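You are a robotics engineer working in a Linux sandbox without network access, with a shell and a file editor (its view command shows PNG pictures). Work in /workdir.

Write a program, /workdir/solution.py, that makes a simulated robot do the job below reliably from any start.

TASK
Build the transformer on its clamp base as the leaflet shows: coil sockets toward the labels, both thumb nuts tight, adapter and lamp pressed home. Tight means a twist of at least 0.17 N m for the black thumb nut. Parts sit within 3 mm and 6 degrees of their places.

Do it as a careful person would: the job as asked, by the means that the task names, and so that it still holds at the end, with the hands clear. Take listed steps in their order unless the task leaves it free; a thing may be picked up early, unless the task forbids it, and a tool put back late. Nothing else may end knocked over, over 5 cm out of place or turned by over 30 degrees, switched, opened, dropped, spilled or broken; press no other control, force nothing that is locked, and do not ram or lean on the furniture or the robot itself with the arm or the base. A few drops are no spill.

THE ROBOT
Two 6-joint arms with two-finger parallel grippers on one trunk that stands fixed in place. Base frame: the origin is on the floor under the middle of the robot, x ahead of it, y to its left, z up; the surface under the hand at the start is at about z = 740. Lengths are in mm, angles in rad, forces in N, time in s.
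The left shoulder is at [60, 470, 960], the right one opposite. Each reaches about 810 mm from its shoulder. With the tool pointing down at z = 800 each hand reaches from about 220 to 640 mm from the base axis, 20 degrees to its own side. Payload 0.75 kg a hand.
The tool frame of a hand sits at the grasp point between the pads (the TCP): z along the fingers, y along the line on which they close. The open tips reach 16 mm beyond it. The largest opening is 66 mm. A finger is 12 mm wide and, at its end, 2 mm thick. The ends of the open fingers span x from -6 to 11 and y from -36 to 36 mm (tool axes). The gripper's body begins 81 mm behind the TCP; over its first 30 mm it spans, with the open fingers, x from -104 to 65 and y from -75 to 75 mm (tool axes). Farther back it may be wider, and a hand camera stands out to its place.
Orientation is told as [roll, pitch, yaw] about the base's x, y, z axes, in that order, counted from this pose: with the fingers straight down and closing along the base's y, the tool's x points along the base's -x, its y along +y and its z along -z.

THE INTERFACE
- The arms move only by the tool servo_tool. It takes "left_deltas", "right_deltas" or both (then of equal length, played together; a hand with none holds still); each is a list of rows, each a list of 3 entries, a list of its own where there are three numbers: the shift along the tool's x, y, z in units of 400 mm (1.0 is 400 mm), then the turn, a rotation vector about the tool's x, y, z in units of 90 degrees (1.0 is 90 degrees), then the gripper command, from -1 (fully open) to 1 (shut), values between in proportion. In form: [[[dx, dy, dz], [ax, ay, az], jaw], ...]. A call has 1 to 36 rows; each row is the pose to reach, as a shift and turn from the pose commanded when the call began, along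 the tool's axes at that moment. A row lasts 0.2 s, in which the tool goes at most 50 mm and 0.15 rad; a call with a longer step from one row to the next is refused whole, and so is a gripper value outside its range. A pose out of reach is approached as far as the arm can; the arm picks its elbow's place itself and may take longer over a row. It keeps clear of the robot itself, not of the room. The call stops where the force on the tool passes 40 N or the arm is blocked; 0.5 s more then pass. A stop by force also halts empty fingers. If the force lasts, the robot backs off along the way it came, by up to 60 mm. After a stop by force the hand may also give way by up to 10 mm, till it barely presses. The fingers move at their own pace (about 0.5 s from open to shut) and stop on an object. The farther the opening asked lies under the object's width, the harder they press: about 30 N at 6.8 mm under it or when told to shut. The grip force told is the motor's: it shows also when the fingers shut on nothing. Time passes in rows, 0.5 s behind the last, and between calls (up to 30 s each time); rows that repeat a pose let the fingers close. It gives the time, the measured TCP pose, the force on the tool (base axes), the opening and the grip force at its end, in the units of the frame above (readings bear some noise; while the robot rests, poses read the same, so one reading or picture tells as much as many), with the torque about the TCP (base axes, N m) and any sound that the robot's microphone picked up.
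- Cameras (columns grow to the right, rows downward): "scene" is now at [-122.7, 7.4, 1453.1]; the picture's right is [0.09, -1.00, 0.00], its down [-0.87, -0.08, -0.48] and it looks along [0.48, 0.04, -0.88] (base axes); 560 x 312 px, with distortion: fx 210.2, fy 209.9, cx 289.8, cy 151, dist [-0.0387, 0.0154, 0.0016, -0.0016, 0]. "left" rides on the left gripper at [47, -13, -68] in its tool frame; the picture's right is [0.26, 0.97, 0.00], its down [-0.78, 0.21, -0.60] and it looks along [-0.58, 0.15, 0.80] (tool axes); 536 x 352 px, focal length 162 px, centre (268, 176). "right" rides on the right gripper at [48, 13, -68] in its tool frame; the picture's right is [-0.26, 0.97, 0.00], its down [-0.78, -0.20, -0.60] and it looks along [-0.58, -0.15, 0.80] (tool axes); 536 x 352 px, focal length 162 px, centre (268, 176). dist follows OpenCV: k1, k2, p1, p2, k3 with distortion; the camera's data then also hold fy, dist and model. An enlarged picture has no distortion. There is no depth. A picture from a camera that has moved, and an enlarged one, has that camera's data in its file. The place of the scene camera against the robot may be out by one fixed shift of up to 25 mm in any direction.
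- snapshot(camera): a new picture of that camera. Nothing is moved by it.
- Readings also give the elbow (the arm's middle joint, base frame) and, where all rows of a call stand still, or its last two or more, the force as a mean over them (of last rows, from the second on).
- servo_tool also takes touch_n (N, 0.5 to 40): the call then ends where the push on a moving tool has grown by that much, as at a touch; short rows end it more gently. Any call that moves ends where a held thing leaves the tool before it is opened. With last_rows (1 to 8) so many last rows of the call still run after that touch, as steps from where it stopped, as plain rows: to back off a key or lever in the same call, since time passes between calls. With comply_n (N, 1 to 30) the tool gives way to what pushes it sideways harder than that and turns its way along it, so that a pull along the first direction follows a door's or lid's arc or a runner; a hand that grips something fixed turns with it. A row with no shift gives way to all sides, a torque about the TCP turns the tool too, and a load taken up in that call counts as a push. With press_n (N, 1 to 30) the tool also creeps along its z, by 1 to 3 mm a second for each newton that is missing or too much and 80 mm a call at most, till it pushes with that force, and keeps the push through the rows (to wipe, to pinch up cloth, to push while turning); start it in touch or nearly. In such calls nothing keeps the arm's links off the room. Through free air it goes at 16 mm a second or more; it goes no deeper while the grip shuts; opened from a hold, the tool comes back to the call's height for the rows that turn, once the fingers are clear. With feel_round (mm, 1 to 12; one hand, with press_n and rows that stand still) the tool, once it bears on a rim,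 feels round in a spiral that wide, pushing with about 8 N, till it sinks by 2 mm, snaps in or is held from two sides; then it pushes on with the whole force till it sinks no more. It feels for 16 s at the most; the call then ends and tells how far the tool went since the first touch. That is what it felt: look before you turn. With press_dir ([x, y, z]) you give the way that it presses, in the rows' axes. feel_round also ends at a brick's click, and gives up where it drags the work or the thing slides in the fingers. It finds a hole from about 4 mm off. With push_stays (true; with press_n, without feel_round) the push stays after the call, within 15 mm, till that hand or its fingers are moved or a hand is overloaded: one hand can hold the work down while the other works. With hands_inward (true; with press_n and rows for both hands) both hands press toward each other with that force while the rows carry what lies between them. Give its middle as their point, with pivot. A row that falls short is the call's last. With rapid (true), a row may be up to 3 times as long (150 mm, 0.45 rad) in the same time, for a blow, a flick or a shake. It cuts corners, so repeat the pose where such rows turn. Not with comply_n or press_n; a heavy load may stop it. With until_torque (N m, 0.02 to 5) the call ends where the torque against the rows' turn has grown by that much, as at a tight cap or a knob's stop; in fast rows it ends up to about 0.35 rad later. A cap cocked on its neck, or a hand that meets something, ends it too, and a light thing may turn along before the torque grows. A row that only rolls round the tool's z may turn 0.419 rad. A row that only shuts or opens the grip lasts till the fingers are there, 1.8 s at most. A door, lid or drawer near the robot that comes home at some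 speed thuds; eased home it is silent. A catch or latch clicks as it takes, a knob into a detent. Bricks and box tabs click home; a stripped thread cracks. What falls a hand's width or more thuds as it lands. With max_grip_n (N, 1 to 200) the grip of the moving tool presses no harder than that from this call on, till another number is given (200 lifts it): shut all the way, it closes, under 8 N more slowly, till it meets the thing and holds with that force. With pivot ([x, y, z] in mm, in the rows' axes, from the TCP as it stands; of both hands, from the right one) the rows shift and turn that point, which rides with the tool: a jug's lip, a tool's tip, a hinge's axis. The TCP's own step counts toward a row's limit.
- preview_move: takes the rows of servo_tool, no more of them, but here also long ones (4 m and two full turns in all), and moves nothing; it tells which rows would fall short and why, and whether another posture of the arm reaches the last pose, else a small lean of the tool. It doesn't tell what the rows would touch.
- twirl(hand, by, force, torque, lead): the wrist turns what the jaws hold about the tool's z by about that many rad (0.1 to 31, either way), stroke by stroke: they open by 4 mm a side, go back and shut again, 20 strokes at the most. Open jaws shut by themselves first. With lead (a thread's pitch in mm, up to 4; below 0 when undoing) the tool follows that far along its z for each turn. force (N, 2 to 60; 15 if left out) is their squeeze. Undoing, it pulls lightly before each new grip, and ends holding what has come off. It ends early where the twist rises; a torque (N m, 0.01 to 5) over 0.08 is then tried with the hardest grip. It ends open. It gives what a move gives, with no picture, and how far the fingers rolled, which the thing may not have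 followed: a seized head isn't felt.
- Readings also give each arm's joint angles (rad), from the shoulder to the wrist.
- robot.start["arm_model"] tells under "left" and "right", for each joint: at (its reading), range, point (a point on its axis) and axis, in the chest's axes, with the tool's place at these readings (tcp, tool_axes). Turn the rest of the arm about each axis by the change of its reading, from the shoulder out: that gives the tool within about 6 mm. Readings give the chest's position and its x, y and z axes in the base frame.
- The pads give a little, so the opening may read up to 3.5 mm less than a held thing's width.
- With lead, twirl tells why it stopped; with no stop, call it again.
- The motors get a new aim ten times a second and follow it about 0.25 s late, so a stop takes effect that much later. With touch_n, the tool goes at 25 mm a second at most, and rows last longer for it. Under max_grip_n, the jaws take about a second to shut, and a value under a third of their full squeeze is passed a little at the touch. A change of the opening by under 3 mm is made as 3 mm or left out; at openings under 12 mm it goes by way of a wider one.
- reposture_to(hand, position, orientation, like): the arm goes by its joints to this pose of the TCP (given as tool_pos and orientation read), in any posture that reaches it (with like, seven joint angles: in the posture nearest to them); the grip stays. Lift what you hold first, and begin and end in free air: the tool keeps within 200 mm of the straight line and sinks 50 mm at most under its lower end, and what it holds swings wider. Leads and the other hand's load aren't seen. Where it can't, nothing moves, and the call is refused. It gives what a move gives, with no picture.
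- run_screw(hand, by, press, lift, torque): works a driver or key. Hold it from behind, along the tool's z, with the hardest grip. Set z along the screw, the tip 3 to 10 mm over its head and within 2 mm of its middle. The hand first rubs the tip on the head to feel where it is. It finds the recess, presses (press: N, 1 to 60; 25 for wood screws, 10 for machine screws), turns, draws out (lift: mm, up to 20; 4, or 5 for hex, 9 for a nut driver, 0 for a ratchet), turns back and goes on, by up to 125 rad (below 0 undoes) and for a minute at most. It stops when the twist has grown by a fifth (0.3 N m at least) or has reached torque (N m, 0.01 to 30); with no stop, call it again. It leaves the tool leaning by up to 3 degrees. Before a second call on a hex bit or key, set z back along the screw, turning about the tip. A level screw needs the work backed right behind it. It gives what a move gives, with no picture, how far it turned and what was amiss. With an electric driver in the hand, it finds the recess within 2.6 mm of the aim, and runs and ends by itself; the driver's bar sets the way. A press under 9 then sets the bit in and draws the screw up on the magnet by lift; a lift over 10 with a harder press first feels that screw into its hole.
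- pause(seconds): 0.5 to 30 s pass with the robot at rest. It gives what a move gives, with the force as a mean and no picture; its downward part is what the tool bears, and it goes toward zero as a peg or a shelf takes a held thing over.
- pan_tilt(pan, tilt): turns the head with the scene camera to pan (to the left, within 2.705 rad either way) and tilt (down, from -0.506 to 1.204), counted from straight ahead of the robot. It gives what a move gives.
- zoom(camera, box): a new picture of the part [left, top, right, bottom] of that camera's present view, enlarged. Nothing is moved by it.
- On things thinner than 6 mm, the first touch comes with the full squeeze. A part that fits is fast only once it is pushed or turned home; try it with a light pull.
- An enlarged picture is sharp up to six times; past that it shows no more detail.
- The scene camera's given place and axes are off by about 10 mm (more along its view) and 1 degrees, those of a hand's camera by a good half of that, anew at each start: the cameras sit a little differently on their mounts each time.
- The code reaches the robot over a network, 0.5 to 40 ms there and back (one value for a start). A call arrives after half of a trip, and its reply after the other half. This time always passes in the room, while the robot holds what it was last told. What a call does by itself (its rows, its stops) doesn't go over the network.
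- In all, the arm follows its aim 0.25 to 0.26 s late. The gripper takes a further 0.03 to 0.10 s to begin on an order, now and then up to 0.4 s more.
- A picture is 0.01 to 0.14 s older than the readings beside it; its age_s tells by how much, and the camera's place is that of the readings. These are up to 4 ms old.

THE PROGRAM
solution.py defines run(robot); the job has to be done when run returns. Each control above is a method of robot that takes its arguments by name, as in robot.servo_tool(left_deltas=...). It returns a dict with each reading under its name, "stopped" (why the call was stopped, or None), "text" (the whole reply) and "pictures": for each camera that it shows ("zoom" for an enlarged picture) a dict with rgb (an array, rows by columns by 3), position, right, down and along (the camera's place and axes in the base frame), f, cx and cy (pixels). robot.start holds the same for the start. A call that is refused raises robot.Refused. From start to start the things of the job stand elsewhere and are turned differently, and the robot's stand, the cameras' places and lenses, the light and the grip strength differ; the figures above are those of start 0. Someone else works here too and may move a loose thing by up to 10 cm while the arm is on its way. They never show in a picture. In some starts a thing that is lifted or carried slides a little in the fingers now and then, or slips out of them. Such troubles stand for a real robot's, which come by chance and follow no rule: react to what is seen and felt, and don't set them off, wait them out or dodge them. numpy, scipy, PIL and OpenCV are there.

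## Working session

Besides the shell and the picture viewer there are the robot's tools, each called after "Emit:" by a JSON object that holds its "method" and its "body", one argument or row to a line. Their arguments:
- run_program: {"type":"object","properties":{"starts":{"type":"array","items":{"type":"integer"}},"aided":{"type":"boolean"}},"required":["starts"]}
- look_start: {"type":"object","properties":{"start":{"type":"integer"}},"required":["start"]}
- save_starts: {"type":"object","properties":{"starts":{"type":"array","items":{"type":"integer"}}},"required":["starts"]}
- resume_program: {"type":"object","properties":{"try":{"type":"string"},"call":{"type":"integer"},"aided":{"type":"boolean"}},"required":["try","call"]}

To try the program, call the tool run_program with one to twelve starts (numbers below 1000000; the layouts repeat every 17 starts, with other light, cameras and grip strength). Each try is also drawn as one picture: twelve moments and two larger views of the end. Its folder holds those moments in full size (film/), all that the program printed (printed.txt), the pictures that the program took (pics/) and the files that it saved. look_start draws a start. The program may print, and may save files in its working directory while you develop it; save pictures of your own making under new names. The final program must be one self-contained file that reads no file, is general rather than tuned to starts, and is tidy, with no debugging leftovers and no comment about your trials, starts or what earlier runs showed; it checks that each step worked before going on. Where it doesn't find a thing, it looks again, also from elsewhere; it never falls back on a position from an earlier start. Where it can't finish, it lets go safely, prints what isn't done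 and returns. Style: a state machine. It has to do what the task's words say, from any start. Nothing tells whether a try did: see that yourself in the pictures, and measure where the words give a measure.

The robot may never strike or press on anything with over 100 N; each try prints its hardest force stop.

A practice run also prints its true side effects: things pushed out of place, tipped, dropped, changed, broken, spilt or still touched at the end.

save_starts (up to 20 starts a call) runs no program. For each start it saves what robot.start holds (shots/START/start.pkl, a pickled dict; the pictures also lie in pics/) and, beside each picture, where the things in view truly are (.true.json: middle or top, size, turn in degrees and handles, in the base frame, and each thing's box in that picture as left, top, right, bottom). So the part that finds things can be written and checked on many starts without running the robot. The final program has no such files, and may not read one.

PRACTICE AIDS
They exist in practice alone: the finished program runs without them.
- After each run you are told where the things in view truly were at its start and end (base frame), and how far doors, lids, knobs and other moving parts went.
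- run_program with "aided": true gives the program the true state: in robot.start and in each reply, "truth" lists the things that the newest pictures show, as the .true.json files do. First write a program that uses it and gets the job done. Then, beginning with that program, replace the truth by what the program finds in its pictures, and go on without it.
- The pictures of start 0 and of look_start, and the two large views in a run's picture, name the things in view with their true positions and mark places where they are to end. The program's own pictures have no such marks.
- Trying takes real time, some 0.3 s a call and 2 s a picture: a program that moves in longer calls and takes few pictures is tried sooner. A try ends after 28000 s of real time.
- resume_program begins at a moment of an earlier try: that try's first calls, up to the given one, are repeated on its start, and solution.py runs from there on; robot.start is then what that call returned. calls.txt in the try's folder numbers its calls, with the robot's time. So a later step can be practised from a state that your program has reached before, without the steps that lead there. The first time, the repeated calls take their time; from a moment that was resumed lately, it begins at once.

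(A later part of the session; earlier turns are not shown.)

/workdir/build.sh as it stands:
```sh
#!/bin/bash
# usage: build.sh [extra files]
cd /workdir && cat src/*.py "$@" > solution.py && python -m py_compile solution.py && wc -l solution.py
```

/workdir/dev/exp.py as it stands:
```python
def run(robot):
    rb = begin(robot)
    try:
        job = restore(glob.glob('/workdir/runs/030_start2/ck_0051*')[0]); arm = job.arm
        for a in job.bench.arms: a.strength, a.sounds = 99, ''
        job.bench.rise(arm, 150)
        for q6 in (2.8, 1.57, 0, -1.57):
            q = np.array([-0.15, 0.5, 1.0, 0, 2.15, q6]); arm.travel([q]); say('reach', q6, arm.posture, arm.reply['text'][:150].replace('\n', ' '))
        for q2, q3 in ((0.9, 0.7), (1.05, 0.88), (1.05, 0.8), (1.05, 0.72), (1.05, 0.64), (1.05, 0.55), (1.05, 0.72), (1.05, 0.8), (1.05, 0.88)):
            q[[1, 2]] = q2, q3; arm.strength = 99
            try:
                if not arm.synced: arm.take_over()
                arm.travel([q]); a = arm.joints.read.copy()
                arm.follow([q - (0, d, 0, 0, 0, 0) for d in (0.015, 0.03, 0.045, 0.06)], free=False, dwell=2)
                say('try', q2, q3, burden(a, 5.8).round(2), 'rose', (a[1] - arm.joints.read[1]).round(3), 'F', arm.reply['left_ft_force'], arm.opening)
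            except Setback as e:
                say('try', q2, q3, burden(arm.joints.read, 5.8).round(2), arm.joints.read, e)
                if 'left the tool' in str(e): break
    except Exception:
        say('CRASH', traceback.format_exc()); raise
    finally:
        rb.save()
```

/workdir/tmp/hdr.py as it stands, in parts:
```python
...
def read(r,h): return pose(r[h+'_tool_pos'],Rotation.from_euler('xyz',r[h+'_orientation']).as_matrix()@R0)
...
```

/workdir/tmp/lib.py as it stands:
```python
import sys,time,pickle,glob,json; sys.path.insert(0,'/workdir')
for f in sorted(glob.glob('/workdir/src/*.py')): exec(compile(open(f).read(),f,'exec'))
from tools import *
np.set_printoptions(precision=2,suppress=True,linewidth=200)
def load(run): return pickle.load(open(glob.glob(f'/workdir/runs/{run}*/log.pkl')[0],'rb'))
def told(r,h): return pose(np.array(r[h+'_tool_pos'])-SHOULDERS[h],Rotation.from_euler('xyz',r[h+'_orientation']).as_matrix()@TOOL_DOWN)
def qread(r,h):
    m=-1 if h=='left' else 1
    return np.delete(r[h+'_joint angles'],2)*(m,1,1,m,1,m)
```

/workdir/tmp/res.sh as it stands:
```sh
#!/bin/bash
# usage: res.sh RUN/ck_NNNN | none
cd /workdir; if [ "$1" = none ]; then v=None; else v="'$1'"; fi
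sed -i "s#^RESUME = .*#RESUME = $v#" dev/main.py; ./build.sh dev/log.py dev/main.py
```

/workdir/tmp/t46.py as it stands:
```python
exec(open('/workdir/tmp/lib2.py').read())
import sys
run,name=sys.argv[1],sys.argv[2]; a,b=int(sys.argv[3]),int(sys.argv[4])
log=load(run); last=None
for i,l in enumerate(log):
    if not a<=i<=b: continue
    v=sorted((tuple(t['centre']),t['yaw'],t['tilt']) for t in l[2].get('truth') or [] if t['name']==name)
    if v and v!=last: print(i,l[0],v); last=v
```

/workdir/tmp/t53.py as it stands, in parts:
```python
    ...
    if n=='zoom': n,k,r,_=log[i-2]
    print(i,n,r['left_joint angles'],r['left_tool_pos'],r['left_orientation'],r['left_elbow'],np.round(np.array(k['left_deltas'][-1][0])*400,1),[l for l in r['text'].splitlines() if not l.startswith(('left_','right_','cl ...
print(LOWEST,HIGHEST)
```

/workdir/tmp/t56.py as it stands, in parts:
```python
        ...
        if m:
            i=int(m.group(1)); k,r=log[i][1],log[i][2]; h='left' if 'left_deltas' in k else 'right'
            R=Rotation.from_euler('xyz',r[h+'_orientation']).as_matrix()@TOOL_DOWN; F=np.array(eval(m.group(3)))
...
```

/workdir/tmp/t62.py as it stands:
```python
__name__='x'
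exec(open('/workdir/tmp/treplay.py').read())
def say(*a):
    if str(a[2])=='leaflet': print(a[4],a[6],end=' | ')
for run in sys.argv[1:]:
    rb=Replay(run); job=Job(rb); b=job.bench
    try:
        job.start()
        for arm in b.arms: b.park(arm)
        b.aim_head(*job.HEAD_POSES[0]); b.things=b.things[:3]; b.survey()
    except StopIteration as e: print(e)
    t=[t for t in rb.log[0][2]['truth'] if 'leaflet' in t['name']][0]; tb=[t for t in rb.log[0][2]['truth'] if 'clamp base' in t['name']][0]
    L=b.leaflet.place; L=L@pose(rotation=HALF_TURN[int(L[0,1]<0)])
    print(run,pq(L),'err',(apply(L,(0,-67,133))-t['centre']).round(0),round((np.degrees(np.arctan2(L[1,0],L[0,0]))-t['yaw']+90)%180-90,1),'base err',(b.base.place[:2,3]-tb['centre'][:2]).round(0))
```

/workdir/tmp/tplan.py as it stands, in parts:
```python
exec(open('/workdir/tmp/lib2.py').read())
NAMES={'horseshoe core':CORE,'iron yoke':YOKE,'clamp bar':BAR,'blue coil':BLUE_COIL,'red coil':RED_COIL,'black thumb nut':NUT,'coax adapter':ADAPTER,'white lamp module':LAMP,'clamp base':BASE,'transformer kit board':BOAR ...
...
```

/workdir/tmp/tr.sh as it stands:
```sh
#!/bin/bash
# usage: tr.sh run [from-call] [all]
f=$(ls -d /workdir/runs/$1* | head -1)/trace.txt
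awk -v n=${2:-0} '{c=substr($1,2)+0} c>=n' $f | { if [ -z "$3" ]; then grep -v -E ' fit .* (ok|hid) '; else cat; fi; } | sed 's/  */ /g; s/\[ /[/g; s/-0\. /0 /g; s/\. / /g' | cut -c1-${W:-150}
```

```bash
cd /workdir && sed -i "s/t=\[t for t in rb.log\[0\]\[2\]\['truth'\] if 'leaflet' in t\['name'\]\]\[0\]/t=[t for l in rb.log for t in l[2].get('truth') or [] if 'leaflet' in t['name']][0]/" tmp/t62.py; python tmp/t62.py 038_start47 038_start55 038_start56 038_start58 038_start59 038_start60 038_start61 038_start62 038_start63 035_start34 035_start36 035_start48 035_start49 035_start50 036_start52 036_start54 036_start57 2>&1 | sed 's/  */ /g'
```

```text
0.86 0.47 | 038_start47 [ 786.2 184. 740. -0. 0. -102.3] err [-16. 7. 0.] -0.3 base err [8. 1.]
1.16 0.82 | 038_start55 [810.9 142.6 740. -0. 0. -86.5] err [-19. -16. 0.] -0.5 base err [ 4. -12.]
1.1 0.63 | 038_start56 [706.4 276. 740. -0. 0. -84.2] err [-19. -13. 0.] -0.2 base err [ 6. -11.]
1.14 0.76 | 038_start58 [770.5 209.4 740. -0. 0. -82.5] err [-11. -2. 0.] 0.5 base err [13. 1.]
1.13 0.8 | 038_start59 [786.3 111.1 740. -0. 0. -90.6] err [-12. -15. 0.] 0.4 base err [ 13. -15.]
1.18 0.77 | 038_start60 [802.3 133. 740. -0. 0. -90.4] err [ -8. -19. 0.] -0.4 base err [ 17. -19.]
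0.97 0.77 | 038_start61 [848.8 192.1 740. -0. 0. -84.1] err [ -1. -14. 0.] -0.1 base err [ 23. -11.]
1.23 0.78 | 038_start62 [787.3 97.6 740. -0. 0. -90.7] err [ -3. -17. 0.] -0.7 base err [ 21. -12.]
1.14 0.77 | 038_start63 [768.5 117.5 740. -0. 0. -93. ] err [-19. -7. 0.] 0.0 base err [ 5. -6.]
1.22 0.84 | 035_start34 [782.4 114.6 740. -0. 0. -86.5] err [-13. -24. 0.] 0.5 base err [ 9. -21.]
0.87 0.64 | 035_start36 [ 833.6 100.2 740. -0. 0. -106.4] err [-24. 9. 0.] -0.4 base err [-1. 5.]
1.19 0.77 | 035_start48 [785.4 123.4 740. -0. 0. -87.3] err [-9. 28. 0.] 1.7 base err [20. 21.]
1.03 0.72 | 035_start49 [807.1 138.6 740. 0. 0. -95.2] err [-12. 9. -0.] 1.8 base err [14. 4.]
1.05 0.7 | 035_start50 [800.2 206.4 740. 0. 0. -90.5] err [-14. 32. -0.] 2.5 base err [17. 24.]
1.05 0.85 | 036_start52 [873.3 59.3 740. -0. 0. -90.6] err [-8. -5. 0.] 0.4 base err [17. -5.]
1.19 0.8 | 036_start54 [806.7 144.2 740. -0. 0. -85.9] err [-12. 14. 0.] 0.1 base err [13. 14.]
1.1 0.82 | 036_start57 [802.6 154.6 740. -0. 0. -90.3] err [ -9. -15. 0.] -0.3 base err [ 16. -15.]
```

```bash
cd /workdir && ls runs/038_start56/ | grep 'ck_03\|ck_04'; sed -i 's/^MAX_CALLS = .*/MAX_CALLS = 560/' dev/main.py; tmp/res.sh 038_start56/ck_0351
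```

```text
ck_0318_choose.pkl
ck_0327_choose.pkl
ck_0351_search.pkl
ck_0443_search.pkl
ck_0475_choose.pkl
ck_0497_choose.pkl
2725 solution.py
```

Emit:
{"method": "resume_program", "body": {
  "try": "038_start56",
  "call": 351,
  "aided": true
}}

```text
start 56: the program ran to its end; ended at 436 s after 76 calls; force stops 1, the hardest at 40 N; side effects: none; picture: runs/040_start56/film.png
truly, at the start (base frame, mm): horseshoe core middle [400.0, 315.0, 784.0], turned -90.0 degrees; iron yoke middle [275.0, 347.0, 759.0], turned 105.0 degrees; clamp bar middle [472.0, 315.0, 764.0], turned -90.0 degrees; blue coil middle [382.0, -130.0, 771.0], turned -90.0 degrees; red coil middle [382.0, -45.0, 771.0], turned -90.0 degrees; black thumb nut middle [504.0, -50.0, 756.0], turned 75.0 degrees; black thumb nut middle [295.0, -120.0, 756.0], turned 90.0 degrees; coax adapter middle [398.0, -233.0, 748.0], turned 82.0 degrees; white lamp module middle [450.0, -51.0, 757.0], turned -47.0 degrees; clamp base middle [395.0, 120.0, 813.0], turned -90.0 degrees; transformer kit board middle [385.0, 120.0, 754.0], turned -90.0 degrees; transformer leaflet middle [659.0, 282.0, 873.0], turned -84.0 degrees; blue cloth middle [714.0, -175.0, 763.0], its own corners [[737.0, -133.0, 741.0], [785.0, -245.0, 746.0], [607.0, -210.0, 741.0], [656.0, -51.0, 747.0]], 20% lying open
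truly, at the end (base frame, mm): horseshoe core middle [396.0, 119.0, 798.0], turned 90.0 degrees; iron yoke middle [396.0, 119.0, 843.0], turned 90.0 degrees; clamp bar middle [329.0, -24.0, 754.0], turned 98.0 degrees; blue coil middle [383.0, 154.0, 805.0], turned -90.0 degrees; red coil middle [384.0, 85.0, 805.0], turned -90.0 degrees; black thumb nut middle [505.0, -51.0, 756.0], turned 75.0 degrees; black thumb nut middle [296.0, -121.0, 756.0], turned 90.0 degrees; coax adapter middle [398.0, -233.0, 748.0], turned 82.0 degrees; white lamp module middle [450.0, -52.0, 757.0], turned -47.0 degrees; orange resistor module middle [478.0, 648.0, 767.0], turned -90.0 degrees; brown resistor module middle [479.0, 693.0, 767.0], turned -90.0 degrees; link module middle [529.0, 648.0, 767.0], turned -90.0 degrees; link module middle [530.0, 693.0, 767.0], turned -90.0 degrees; transistor module middle [479.0, 738.0, 767.0], turned -90.0 degrees
bar: the left arm was stopped: out of reach
bar: the left arm was stopped: out of reach
bar: the left arm was stopped: out of reach
bar: the left arm was stopped: out of reach
bar: the left arm was stopped: out of reach
bar: the left arm was stopped: out of reach
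bar: the left arm was stopped: out of reach
bar: the left arm was stopped: out of reach
bar: the left arm was stopped: out of reach
bar: the left arm was stopped: out of reach
bar: the left arm was stopped: out of reach
bar: the left arm was stopped: out of reach
bar: the left arm was stopped: out of reach
bar: the left arm was stopped: out of reach
bar: the left arm was stopped: out of reach
bar: the left arm was stopped: out of reach
bar: the left arm was stopped: out of reach
bar: the left arm was stopped: out of reach
bar: the left arm was stopped: out of reach
bar: the left arm was stopped: out of reach
bar: the left arm was stopped: out of reach
bar: the left arm was stopped: out of reach
bar: the left arm was stopped: out of reach
bar: the left arm was stopped: out of reach
bar: the left arm was stopped: out of reach
bar: the left arm was stopped: out of reach
bar: the left arm was stopped: out of reach
bar: the left arm was stopped: out of reach
bar: the left arm was stopped: out of reach
bar: the left arm was stopped: out of reach
bar: the left arm was stopped: out of reach
bar: the left arm was stopped: out of reach
Not done: bar, thumb nut, thumb nut, adapter, lamp
```

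```bash
cd /workdir && W=140 tmp/tr.sh 040_start56 | grep -v '== ' | head -50; python tmp/t46.py 040_start56 "clamp bar" 0 200 | cut -c1-70 | head -30
```

```text
[361 355s] fit s leaflet JUMP n151 s0.86 v1.00 m430 [34.9 2 0.9 -0.7 3.3 -1.8]
[361 355s] locate scene bar False 1.05 [447.5 236.2 760 41.8 100.8 100.8] 0.56
[364 362s] check yoke 0.81 [0.5 0.3 -0.4 1.3 -0.7 -1 ] T[-116 55 -98.] y45 t90
[364 362s] bar left at [451.2 232.9 760 41.2 101.3 101.4] grasp [-5.8 8.1 0 89.3 13.4 13.4] rest False
[371 373s] off [5.3 -0.6 -17.8 0.2 -0.1 0.1]
[373 374s] off [4.4 0.6 -13.8 -0.1 0.2 -0.2]
[375 376s] off [0.7 0.6 -0.7 0 0.2 0.1]
[376 377s] width 9.4 10.0 32.0
[378 379s] in hand [0.8 0.2 -1.3 0 0.5 0 ]
[381 390s] fit l bar JUMP n160 s0.77 v0.46 m257 [-0.1 0 -2.3 2.2 8.7 2.2]
[384 393s] SETBACK bar the left arm was stopped: out of reach
[395 402s] SETBACK bar the left arm was stopped: out of reach
[396 403s] SETBACK bar the left arm was stopped: out of reach
[397 404s] SETBACK bar the left arm was stopped: out of reach
[398 404s] SETBACK bar the left arm was stopped: out of reach
[399 405s] SETBACK bar the left arm was stopped: out of reach
[400 406s] SETBACK bar the left arm was stopped: out of reach
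[401 407s] SETBACK bar the left arm was stopped: out of reach
[402 407s] SETBACK bar the left arm was stopped: out of reach
[403 408s] SETBACK bar the left arm was stopped: out of reach
[404 409s] SETBACK bar the left arm was stopped: out of reach
[405 410s] SETBACK bar the left arm was stopped: out of reach
[406 410s] SETBACK bar the left arm was stopped: out of reach
[407 411s] SETBACK bar the left arm was stopped: out of reach
[408 412s] SETBACK bar the left arm was stopped: out of reach
[409 412s] SETBACK bar the left arm was stopped: out of reach
[410 413s] SETBACK bar the left arm was stopped: out of reach
[411 414s] SETBACK bar the left arm was stopped: out of reach
[412 415s] SETBACK bar the left arm was stopped: out of reach
[413 415s] SETBACK bar the left arm was stopped: out of reach
[414 416s] SETBACK bar the left arm was stopped: out of reach
[415 417s] SETBACK bar the left arm was stopped: out of reach
[416 418s] SETBACK bar the left arm was stopped: out of reach
[417 418s] SETBACK bar the left arm was stopped: out of reach
[418 419s] SETBACK bar the left arm was stopped: out of reach
[419 420s] SETBACK bar the left arm was stopped: out of reach
[420 421s] SETBACK bar the left arm was stopped: out of reach
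[421 421s] SETBACK bar the left arm was stopped: out of reach
[422 422s] SETBACK bar the left arm was stopped: out of reach
[423 423s] SETBACK bar the left arm was stopped: out of reach
[424 424s] SETBACK bar the left arm was stopped: out of reach
[425 424s] SETBACK bar the left arm was stopped: out of reach
0 start [((451.0, 235.0, 760.0), -45.0, 90)]
25 servo_tool [((452.0, 235.0, 760.0), -45.0, 90)]
26 servo_tool [((452.0, 235.0, 794.0), -45.0, 90)]
28 servo_tool [((396.0, 49.0, 939.0), 161.0, 77)]
29 servo_tool [((333.0, -23.0, 780.0), 99.0, 50)]
32 servo_tool [((335.0, -22.0, 768.0), 98.0, 41)]
33 servo_tool [((335.0, -23.0, 765.0), 97.0, 40)]
34 servo_tool [((335.0, -25.0, 782.0), 98.0, 41)]
35 reposture_to [((335.0, -26.0, 783.0), 98.0, 41)]
37 zoom [((335.0, -26.0, 783.0), 98.0, 40)]
38 servo_tool [((335.0, -21.0, 783.0), 98.0, 40)]
41 servo_tool [((335.0, -21.0, 766.0), 98.0, 40)]
42 servo_tool [((334.0, -22.0, 764.0), 98.0, 41)]
43 servo_tool [((334.0, -23.0, 760.0), 98.0, 39)]
44 servo_tool [((329.0, -24.0, 754.0), 98.0, 0)]
```

```bash
cd /workdir && python - <<'E'
exec(open('/workdir/tmp/lib2.py').read())
log=load('040_start56')
for i in (29,32,33,34,35,38,41,42,43,44,45,46,60,75,76):
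    n,k,r,_=log[i]; t=r['text']; j=t.find('out of reach')
    d=k.get('left_deltas'); print(i,n,d and (len(d),(np.array(d[-1][0])*400).round(1),(np.array(d[-1][1])*90).round(1)),r['left_tool_pos'],qread(r,'left').round(2),r['left_ft_force'],r['left_gripper_width'],(r['stopped'] or '')[:70],'|',t[max(j-150,0):j+200].replace('\n',' ') if j>=0 else '')
E
W=140 tmp/tr.sh 040_start56 381 | head -20
```

```text
29 servo_tool (22, array([-129.7,  124.3,  106. ]), array([-3.2, 16.6, 63. ])) [319.0, -30.8, 792.4] [-1.3   0.76  1.54  1.15  0.69  2.48] [0.7, -3.9, 2.4] 9.4  | 
32 servo_tool (5, array([-3.6, 10.2,  8. ]), array([9. , 3.9, 2.4])) [317.5, -31.2, 778.1] [-1.34  0.83  1.59  1.49  0.76  2.17] [1.2, -2.5, 2.5] 9.4  | 
33 servo_tool (4, array([3.8, 3.8, 3.6]), array([ 0. ,  0.8, -0.4])) [317.0, -32.1, 775.5] [-1.34  0.83  1.59  1.5   0.76  2.15] [-2.4, 11.6, 6.4] 9.4  | _width: 9.4 left_finger_force: 32.1 left_joint angles: [1.344, 0.834, 0.0, 1.592, -1.504, 0.759, -2.154] left_elbow: [118.9, 215.2, 1117.2] left hand out of reach, approached as far as the arm can: row 3 (row 3: the arm would meet the robot's body; short by 3.0 mm and 0.0 rad) right_tool_pos: [296.8, -465.5, 1082.2] right_orientation: [0.028, -0.00
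34 servo_tool (3, array([ 16.1, -29.7, -18.7]), array([ 0.8,  1.3, -1.6])) [317.6, -34.7, 792.1] [-1.34  0.8   1.59  1.47  0.76  2.2 ] [2.9, -10.5, -8.9] 9.4  | 
35 reposture_to None [317.8, -35.4, 793.3] [-1.34  0.8   1.59  1.48  0.76  2.19] [1.3, -2.1, -1.6] 9.4  | 
38 servo_tool (4, array([ 0.1, -9.3, -6.6]), array([ 0.3, -0.6, -0.1])) [317.8, -30.6, 793.2] [-1.34  0.79  1.6   1.45  0.77  2.22] [2.6, -10.2, -8.7] 9.4  | 
41 servo_tool (4, array([-11.3,  28. ,  18.5]), array([-1. , -1. ,  1.1])) [317.9, -30.7, 776.5] [-1.34  0.83  1.58  1.47  0.77  2.19] [-2.6, 10.9, 5.8] 9.4  | 
42 servo_tool (4, array([-1.7,  5. ,  3.5]), array([-0.2, -0. , -0. ])) [317.2, -32.2, 774.1] [-1.34  0.84  1.58  1.47  0.76  2.19] [-3.3, 9.1, 5.5] 9.4  | 
43 servo_tool (3, array([  5.5, -10.2,  -6.9]), array([ 0.2,  0.5, -0.3])) [317.1, -31.8, 773.8] [-1.34  0.84  1.58  1.46  0.76  2.2 ] [0.2, 0.1, -3.0] 16.2  | 
44 servo_tool (6, array([ 15.3,  -4.8, -37.1]), array([ 0.2,  0.2, -0.5])) [301.0, -34.9, 789.4] [-1.38  0.8   1.59  1.42  0.79  2.22] [3.5, -11.5, -8.1] 16.2  | r_width: 16.2 left_finger_force: 0.0 left_joint angles: [1.381, 0.801, 0.0, 1.588, -1.419, 0.794, -2.22] left_elbow: [109.0, 218.0, 1125.8] left hand out of reach, approached as far as the arm can: row 4 (row 4: the arm would meet the robot's body; short by 6.0 mm and 0.0 rad) right_tool_pos: [296.8, -465.5, 1082.2] right_orientation: [0.028, -0.00
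45 servo_tool (6, array([ 16.9,  -6.9, -38. ]), array([ 0.3,  0.5, -0.6])) [300.7, -34.8, 789.5] [-1.38  0.8   1.59  1.42  0.8   2.22] [2.9, -10.1, -7.9] 16.2  | er_width: 16.2 left_finger_force: 0.0 left_joint angles: [1.381, 0.801, 0.0, 1.59, -1.417, 0.796, -2.22] left_elbow: [109.0, 218.0, 1125.8] left hand out of reach, approached as far as the arm can: row 1 (row 1: the arm would meet the robot's body; short by 15.0 mm and 0.017 rad) right_tool_pos: [296.8, -465.5, 1082.2] right_orientation: [0.028, -0
46 servo_tool (6, array([ 16.9,  -7. , -38.1]), array([ 0.3,  0.5, -0.6])) [300.7, -34.7, 789.6] [-1.38  0.8   1.59  1.42  0.8   2.22] [2.7, -9.8, -7.9] 16.2  | er_width: 16.2 left_finger_force: 0.0 left_joint angles: [1.381, 0.801, 0.0, 1.59, -1.417, 0.796, -2.22] left_elbow: [107.9, 217.9, 1126.0] left hand out of reach, approached as far as the arm can: row 1 (row 1: the arm would meet the robot's body; short by 15.0 mm and 0.017 rad) right_tool_pos: [296.8, -465.5, 1082.2] right_orientation: [0.028, -0
60 servo_tool (6, array([ 16.8,  -7.1, -38.1]), array([ 0.3,  0.4, -0.6])) [300.1, -34.4, 791.5] [-1.38  0.8   1.59  1.42  0.8   2.22] [1.1, -5.4, -5.4] 16.2  | _width: 16.2 left_finger_force: 0.0 left_joint angles: [1.382, 0.796, 0.0, 1.593, -1.417, 0.798, -2.222] left_elbow: [108.1, 219.0, 1126.8] left hand out of reach, approached as far as the arm can: row 1 (row 1: the arm would meet the robot's body; short by 16.0 mm and 0.017 rad) right_tool_pos: [296.8, -465.5, 1082.2] right_orientation: [0.028, -0
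75 servo_tool (32, array([-317.2, -311. , -140.8]), array([  48.7,  -43.9, -143.6])) [428.2, 345.2, 1025.6] [-0.59  0.02  1.76  0.55  1.31  1.03] [7.3, -5.3, -0.5] 16.2  | 
76 servo_tool (19, array([ 129. , -129.9,  -42.8]), array([ 32.3,  -0.1, -99. ])) [301.1, 478.2, 1083.6] [-0.01 -0.39  1.88  0.05  1.65 -0.05] [8.6, -0.2, 3.7] 16.2  | 
[381 390s] fit l bar JUMP n160 s0.77 v0.46 m257 [-0.1 0 -2.3 2.2 8.7 2.2]
[384 393s] SETBACK bar the left arm was stopped: out of reach
[384 393s] == recover (43)
[388 395s] == carry (46)
[388 395s] == set_down (46)
[395 402s] SETBACK bar the left arm was stopped: out of reach
[395 402s] == recover (54)
[396 403s] SETBACK bar the left arm was stopped: out of reach
[396 403s] == recover (54)
[397 404s] SETBACK bar the left arm was stopped: out of reach
[397 404s] == recover (55)
[398 404s] SETBACK bar the left arm was stopped: out of reach
[398 404s] == recover (55)
[399 405s] SETBACK bar the left arm was stopped: out of reach
[399 405s] == recover (56)
[400 406s] SETBACK bar the left arm was stopped: out of reach
[400 406s] == recover (56)
[401 407s] SETBACK bar the left arm was stopped: out of reach
[401 407s] == recover (57)
[402 407s] SETBACK bar the left arm was stopped: out of reach
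```

```bash
cd /workdir; ls; wc -l src/*.py; cat final.sh; cat src/e_arm.py
```

```text
__pycache__
build.sh
cases
dev
exp
final.sh
pics
runs
shots
solution.py
src
start0
tmp
tools.py
   202 src/a_geom.py
   190 src/b_parts.py
   220 src/c_vision.py
   118 src/d_belief.py
   361 src/e_arm.py
   412 src/f_plan.py
    62 src/g_eyes.py
   197 src/h_search.py
   237 src/i_bench.py
   628 src/j_job.py
  2627 total
#!/bin/bash
cd /workdir && cat src/*.py | grep -v '#dev$' > solution.py && python -m py_compile solution.py && wc -l solution.py && grep -n 'say(\|say_fit\|truth' solution.py


# ---------------------------------------------------------------------------
# Kinematics, for whole arrays of postures at once
# ---------------------------------------------------------------------------

SHOULDERS = {"left": np.array([60.0, 470.0, 960.0]), "right": np.array([60.0, -470.0, 960.0])}
UPPER_ARM, ELBOW_SET, FOREARM, HAND_LENGTH = np.hypot(60, 300), np.arctan2(60, 300), 300.0, 199.7
TOOL_IN_WRIST, TOOL_DOWN = rot_y(90 * DEG), rot_y(np.pi)
LOWEST = np.array([-2.0, -1.5, 0.42, -2.9, 0.22, -2.95])
HIGHEST = np.array([2.0, 1.19, 2.95, 2.9, 2.0, 2.95])


def spin(axis, angles):
    i, j = (axis + 1) % 3, (axis + 2) % 3
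    R = np.zeros(np.shape(angles) + (3, 3))
    R[..., axis, axis] = 1
    R[..., i, i] = R[..., j, j] = np.cos(angles)
    R[..., j, i] = np.sin(angles)
    R[..., i, j] = -R[..., j, i]
    return R


def chain(q):
    """Tool pose, elbow, wrist and joint axes, from the shoulder."""
    q = np.moveaxis(np.asarray(q, float), -1, 0)
    waist = spin(2, q[0])
    elbow = waist @ spin(1, q[1]) @ np.array([60.0, 0, 300])
    forearm = waist @ spin(1, q[1] + q[2] - 90 * DEG)
    wrist = elbow + FOREARM * forearm[..., 0]
    pitched = forearm @ spin(0, q[3]) @ spin(1, q[4])
    T = np.zeros(q.shape[1:] + (4, 4))
    T[..., :3, :3] = pitched @ spin(0, q[5]) @ TOOL_IN_WRIST
    T[..., :3, 3], T[..., 3, 3] = wrist + HAND_LENGTH * pitched[..., 0], 1
    axes = [waist[..., 2], waist[..., 1], waist[..., 1], forearm[..., 0], pitched[..., 1], pitched[..., 0]]
    return T, elbow, wrist, np.stack(axes, -2)


def forward(q):
    return chain(q)[0]


def jacobian(q):
    """Change of the tool's pose, along its own axes, per change of each joint."""
    T, elbow, wrist, axes = chain(q)
    levers = T[:3, 3] - np.array([np.zeros(3), np.zeros(3), elbow, wrist, wrist, wrist])
    return np.hstack([np.cross(axes, levers) @ T[:3, :3], axes @ T[:3, :3]]).T


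def inverse(T):
    """Joint angles with the elbow up and the wrist bent forward; a stretched arm if out of reach."""
    wrist = T[..., :3, 3] - HAND_LENGTH * T[..., :3, 2]
    out, up = np.hypot(wrist[..., 0], wrist[..., 1]), wrist[..., 2]
    cosine = (out ** 2 + up ** 2 - UPPER_ARM ** 2 - FOREARM ** 2) / (2 * UPPER_ARM * FOREARM)
    bend = np.arccos(np.clip(cosine, -1, 0.99))
    waist = np.arctan2(wrist[..., 1], wrist[..., 0])
    lift = np.arctan2(out, up) - np.arctan2(FOREARM * np.sin(bend), UPPER_ARM + FOREARM * np.cos(bend))
    M = np.swapaxes(spin(2, waist) @ spin(1, lift + bend - 90 * DEG), -1, -2) @ T[..., :3, :3] @ TOOL_IN_WRIST.T
    return np.stack([waist, lift - ELBOW_SET, bend + ELBOW_SET, np.arctan2(M[..., 1, 0], -M[..., 2, 0]),
                     np.arccos(np.clip(M[..., 0, 0], -1, 1)), np.arctan2(M[..., 0, 1], M[..., 0, 2])], -1)


def strain(q, leeway=0.0):
    """A cost that rises toward the limits of the joints and is infinite near them."""
    spare = np.minimum(q - LOWEST, HIGHEST - q) - (0, 0.03, 0.1, 0.1, 0.08, 0.1)
    cost = (ramp(spare, 0.35, 0) ** 2).sum(-1) + 3 * ramp(spare[..., 1], 0, -0.04) + 0.04 * q[..., 3] ** 2
    return np.where((spare > -np.maximum(leeway, (0, 0.04, 0, 0, 0, 0))).all(-1), cost, np.inf)


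def burden(q, weight):
    """The torque in N m that the arm's own weight and a load put on the shoulder."""
    T, elbow, wrist, axes = chain(q)
    moment = 8.6 * elbow + 11.8 * wrist + (6.2 + weight) * T[..., :3, 3]
    return (np.cross(UP, moment) * axes[..., 1, :]).sum(-1) / 1000


def with_shoulder_at(angle, q):
    """A posture that puts the tool where q does, and tilts it as little as the shoulder's angle allows."""
    T, others, weights = forward(q), [0, 2, 3, 4, 5], np.array([1, 1, 1, 40, 40, 40])
    held = q + (angle - q[1]) * np.array([0, 1, -1.5, 0, 0.5, 0])
    for _ in range(5):
        J = jacobian(held)[:, others] * weights[:, None]
        held[others] += np.linalg.lstsq(J, change_between(forward(held), T) * weights, rcond=None)[0]
        held[others] = np.clip(held, np.minimum(LOWEST, q), np.maximum(HIGHEST, q))[others]
    return held


def blend(A, B, part):
    return nudge(A, part * change_between(A, B))


# ---------------------------------------------------------------------------
# Driving an arm
# ---------------------------------------------------------------------------

class Setback(Exception):
    """A step has not worked; the job may go on after a fresh look."""


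class Linkage(Node):
    """The joints: their readings, and the offsets by which the true angles differ."""

    def __init__(self, belief, root, read):
        self.belief, self.parent, self.read, self.offsets = belief, root, read, np.zeros(6)
        self.slot = belief.add(self, np.diag([0.008, 0.008, 0.008, 0.025, 0.025, 0.045]) ** 2)

    @property
    def local(self):
        return forward(self.read + self.offsets)

    def slope(self):
        return adjoint(self.place) @ jacobian(self.read + self.offsets)

    def shift(self, change):
        self.offsets = self.offsets + change


class Drive:
    """How far the aim must lead each soft joint: its sag, plus its friction in the way it moves.

    A Kalman filter learns the rest: a drift of the tool's pose that changes as the aim moves on,
    and for each joint an offset and more or less friction."""

    STIFFNESS = np.array([100.0, 265, 227, 50, 100, 20])  # N m / rad
    SAG = np.array([0, 26, 9.5, 38, 17.6, 0]) / 1000  # rad, with the hand 500 mm out from the joint
    FRICTION = np.array([2.3, 2.9, 2.8, 2.3, 2.9, 2.6]) / 1000
    LOAD_FRICTION = np.array([0, 17.3, 5.6, 0, 0, 0]) / 1000
    SCATTER = np.diag(np.repeat([0.7, 0.002, 0.001, 0.0007], [3, 3, 6, 6]) ** 2)
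    MEMORY = np.repeat([30.0, 1000, 1e5], 6)  # mm

    def __init__(self):
        self.learned, self.covariance = np.zeros(18), self.SCATTER.copy()

    def slope(self, q, way):
        to_tool = np.kron(np.eye(2), forward(q)[:3, :3].T)
        return np.c_[np.linalg.solve(jacobian(q), to_tool), np.eye(6), np.diag(way)]

    def lead(self, q, way, push, weight):
        """push is the force that the tool is to exert and weight what it carries, in N."""
        T, elbow, wrist, axes = chain(q)
        joints = np.array([np.zeros(3), np.zeros(3), elbow, wrist, wrist, wrist])
        lever = (np.cross((wrist + T[:3, 3]) / 2 - joints, UP) * axes).sum(1) / 500
        bend = jacobian(q)[:3].T @ ((push + weight * UP) @ T[:3, :3]) / 1000 / self.STIFFNESS
        friction = self.FRICTION + self.LOAD_FRICTION * np.abs(lever) * (1 + weight / 25)
        return self.SAG * lever + bend + way * friction + self.slope(q, way) @ self.learned

    def forget(self, distance):
        kept = np.exp(-distance / self.MEMORY)
        self.learned *= kept
        self.covariance = self.covariance * np.outer(kept, kept) + self.SCATTER * (1 - kept ** 2)

    def learn(self, q, way, moved, shortfall):
        """Returns the part of the joints' shortfall that is real, not rounding of the encoders."""
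        H = self.slope(q, way) * moved[:, None]
        cross = self.covariance @ H.T
        gain = cross @ np.linalg.inv(H @ cross + 0.001 ** 2 * np.eye(6))
        self.learned += gain @ shortfall
        self.covariance -= gain @ cross.T
        return H @ gain @ shortfall


class Arm:
    CAMERAS = {
        "left": pose((47.4, -12.5, -68), Rotation.from_euler("ZX", (75.16, -36.63), degrees=True).as_matrix()),
        "right": pose((47.3, 12.5, -67.8), Rotation.from_euler("ZX", (104.84, -36.62), degrees=True).as_matrix())}
    SLACK = spread(0.7, 0.2)
    ROUNDING = 0.0014  # of the joint readings

    def __init__(self, robot, side, belief):
        self.robot, self.side = robot, side
        self.root = Node(belief, None, pose(SHOULDERS[side]), spread((2, 2, 3), 0.15))
        self.joints = Linkage(belief, self.root, self.reading(robot.start))
        self.tool = Node(belief, self.joints, np.eye(4), self.SLACK)
        self.camera = Node(belief, self.tool, self.CAMERAS[side], spread((4, 4, 9), 0.6))
        self.drive, self.push, self.way = Drive(), np.zeros(3), np.zeros(6)
        self.aim = self.goal = self.joints.read
        self.jaw, self.load, self.reply, self.synced = FULL_OPENING, None, robot.start, False
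        self.strength = 14.6  # N m: under a greater burden the shoulder holds, but cannot rise
        self.grudges = []  # poses of the tool at which something has failed
        self.sounds = ""

    @property
    def place(self):
        return self.tool.place

    @property
    def opening(self):
        return self.reply[self.side + "_gripper_width"]

    @property
    def posture(self):
        return self.joints.read + self.joints.offsets

    @property
    def weight(self):
        return self.load.kind.weight if self.load else 0

    @property
    def twist(self):
        """The torque against a clockwise roll."""
        return -self.place[:3, 2] @ self.reply[self.side + "_wrist_torque"]

    def reading(self, reply):
        """The joint readings, refined by the finer reading of the tool's pose."""
        mirror = -1 if self.side == "left" else 1
        q = np.delete(reply[self.side + "_joint angles"], 2) * (mirror, 1, 1, mirror, 1, mirror)
        told = pose(reply[self.side + "_tool_pos"] - SHOULDERS[self.side],
                    Rotation.from_euler("xyz", reply[self.side + "_orientation"]).as_matrix() @ TOOL_DOWN)
        weights = np.array([0.004] * 3 + [1.0] * 3)
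        J, miss = jacobian(q) * weights[:, None], change_between(forward(q), told) * weights
        return q + np.linalg.solve(J.T @ J + np.eye(6), J.T @ miss)

    def take_over(self):
        """Sets the servo's aim to a known pose near the present one, as rows count from it."""
        aim = self.aim_for(self.joints.read, np.zeros(6))
        T = forward(aim)
        try:
            self.reply = self.robot.reposture_to(
                hand=self.side, position=(T[:3, 3] + SHOULDERS[self.side]).tolist(),
                orientation=Rotation.from_matrix(T[:3, :3] @ TOOL_DOWN).as_euler("xyz").tolist(),
                like=list(self.reply[self.side + "_joint angles"]))
        except self.robot.Refused:
            return
        self.aim, self.way, self.goal, self.synced = aim, np.zeros(6), self.joints.read, True
        self.check_stop()
        self.note(self.reading(self.reply))

    def check_stop(self):
        """After a stop the servo aims at the pose in which the arm rests; at the end of its reach, near that."""
        stopped = self.reply["stopped"]
        if stopped or "out of reach" in self.reply["text"]:
            self.goal, self.synced = self.reading(self.reply), False
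            self.aim = self.goal if stopped else self.aim_for(self.goal, self.way)
            self.note(self.goal)
            raise Setback(f"the {self.side} arm was stopped: {stopped or 'out of reach'}")

    def posture_for(self, T):
        return inverse(inv(self.root.place) @ T @ inv(self.tool.local))

    def overloaded(self, q):
        return burden(q, self.weight) > self.strength

    def within_strength(self, last, q):
        """The posture q, or the next best one if the shoulder cannot rise to it from the posture last."""
        return with_shoulder_at(last[1], q) if q[1] < last[1] and self.overloaded(last) else q

    def place_at(self, q):
        return self.root.place @ forward(q) @ self.tool.local

    @staticmethod
    def row(origin, aim, jaw):
        step = change_between(forward(origin), forward(aim))
        return [list(step[:3] / 400), list(step[3:] / (90 * DEG)), 1 - 2 * jaw / FULL_OPENING]

    def send(self, aims, jaws=None, **options):
        """Plays one row for each aim, split into as many rows and calls as the servo needs."""
        rows, last = [], self.aim
        for aim, jaw in zip(aims, jaws or [self.jaw] * len(aims)):
            step = change_between(forward(last), forward(aim))
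            pure_roll = norm(step[:5] * (1, 1, 1, 200, 200)) < 1e-6
            count = int(max(norm(step[:3]) / 47, norm(step[3:]) / (0.41 if pure_roll else 0.142))) + 1
            rows += [(last + (aim - last) * (k + 1) / count, jaw) for k in range(count)]
            last = aim
        while rows:
            origin, deltas = self.aim, []
            while rows and len(deltas) < 36 and not (deltas and norm(deltas[-1][1]) > 1.7):
                self.aim, self.jaw = rows.pop(0)
                deltas.append(self.row(origin, self.aim, self.jaw))
            self.reply = self.robot.servo_tool(**{self.side + "_deltas": deltas}, **options)
            self.sounds += str(self.reply.get("heard", ""))
            self.check_stop()
        return self.reading(self.reply)

    def note(self, read):
        distance = norm((read - self.joints.read) * (500, 500, 300, 200, 200, 100))
        self.tool.fade(np.exp(-distance / 100), self.SLACK)
        self.tool.doubt(spread(0.4, 0.1))
        self.joints.read = read

    def aim_for(self, goal, way):
        return goal + self.drive.lead(goal, way, self.push, self.weight)

    def follow(self, postures, free=True, dwell=0):
        """Goes through the postures, a row for each. A move that is not free may meet resistance."""
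        start = last = self.joints.read if free else self.goal
        rows, way = [], self.way
        for q in postures:
            goal = self.within_strength(last + self.joints.offsets, q) - self.joints.offsets
            moving = np.abs(goal - last) > 0.0003
            way, last = np.where(moving, np.sign(goal - last), way), np.where(moving, goal, last)
            rows.append((goal, way))
        step = change_between(forward(self.aim), forward(self.aim_for(goal, way)))
        self.drive.forget(norm(step[:3]) + 380 * norm(step[3:]) + 0.5)
        try:
            read = self.send([self.aim_for(*row) for row in rows + rows[-1:] * dwell])
        except Setback:
            if goal[1] < self.joints.read[1] - 0.02 and burden(self.posture, self.weight) > 13.8:
                self.strength = min(self.strength, burden(self.posture, self.weight) - 0.3)
            raise
        self.goal, self.way = goal, way
        if free and self.synced:
            moved = last != start
            real = self.drive.learn(goal, way, moved, goal - read)
            read = np.clip(np.where(moved, goal - real, start), read - self.ROUNDING, read + self.ROUNDING)
        self.note(read)

    def travel(self, waypoints):
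        """Goes along straight lines in joint space, easing in and out of each."""
        postures, last = [], self.posture
        for q in waypoints:
            along_way = forward(np.linspace(last, q, 8))
            steps = np.array([change_between(a, b) for a, b in zip(along_way, along_way[1:])])
            rows = max(np.linalg.norm(steps[:, :3], axis=1).sum() / 34, np.linalg.norm(steps[:, 3:], axis=1).sum() / 0.115,
                       np.abs(q - last).max() / 0.14)
            speed = np.minimum(np.minimum(np.arange(int(rows) + 3) + 1, np.arange(int(rows) + 3)[::-1] + 0.7), 3)
            postures += [last + (q - last) * part for part in speed.cumsum() / speed.sum()]
            last = q
        self.follow(postures, dwell=1)

    def slide(self, T, pace=10.0, free=True, dwell=0):
        """Takes the tool straight to T at pace mm a row."""
        start = self.place if free else self.place_at(self.goal + self.joints.offsets)
        step = change_between(start, T)
        count = int(max(norm(step[:3]), 120 * norm(step[3:])) / pace) + 1
        postures = np.array([self.posture_for(blend(start, T, (k + 1) / count)) for k in range(count)])
        beyond = np.maximum(LOWEST - postures, postures - HIGHEST).max() > 0.07
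        if beyond or np.abs(np.diff(postures, axis=0, prepend=[self.posture])).max() > 1:
            raise Setback(f"the {self.side} arm cannot reach")
        self.follow(postures, free, dwell)

    def bear_down(self, force):
        """Leans straight down with a force on what stops the tool; returns whether the servo can aim so far."""
        sinking = np.linalg.solve(jacobian(self.goal), np.r_[-forward(self.goal)[2, :3], 0, 0, 0])
        self.push, self.way = -force * UP, np.tanh(sinking / 0.0004)
        aim = self.aim_for(self.goal, self.way)
        if "fall short" in self.robot.preview_move(**{self.side + "_deltas": [self.row(self.aim, aim, self.jaw)]})["text"]:
            return False
        self.note(self.send([aim] * 4))
        return True

    def roll(self, angle, pace=0.41, **options):
        """Turns the last joint alone to an angle."""
        way = np.r_[self.way[:5], np.sign(angle - self.posture[5])]
        goal = np.r_[self.goal[:5], angle - self.joints.offsets[5]]
        aim = np.r_[self.aim[:5], self.aim_for(goal, way)[5]]
        read = self.send(np.linspace(self.aim, aim, int(abs(aim[5] - self.aim[5]) / pace) + 2)[1:], **options)
        self.goal, self.way = goal, way
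        self.note(np.clip(np.r_[self.joints.read[:5], goal[5]], read - self.ROUNDING, read + self.ROUNDING))

    def squeeze(self, opening, **options):
        """Opens or shuts the fingers and leaves the aim as it is."""
        read = self.send([self.aim] * 2, [opening] * 2, **options)
        self.note(np.clip(self.joints.read, read - self.ROUNDING, read + self.ROUNDING))

    def set_jaw(self, opening, **options):
        """Opens or shuts the fingers while the joints rest in the middle of their friction."""
        self.way, self.goal = np.zeros(6), self.joints.read
        aim = self.aim_for(self.goal, self.way)
        opening = float(np.clip(opening, 0, FULL_OPENING))
        read = self.send([aim] * 3, [self.jaw, opening, opening], **options)
        self.note(np.clip(self.goal, read - self.ROUNDING, read + self.ROUNDING))
```

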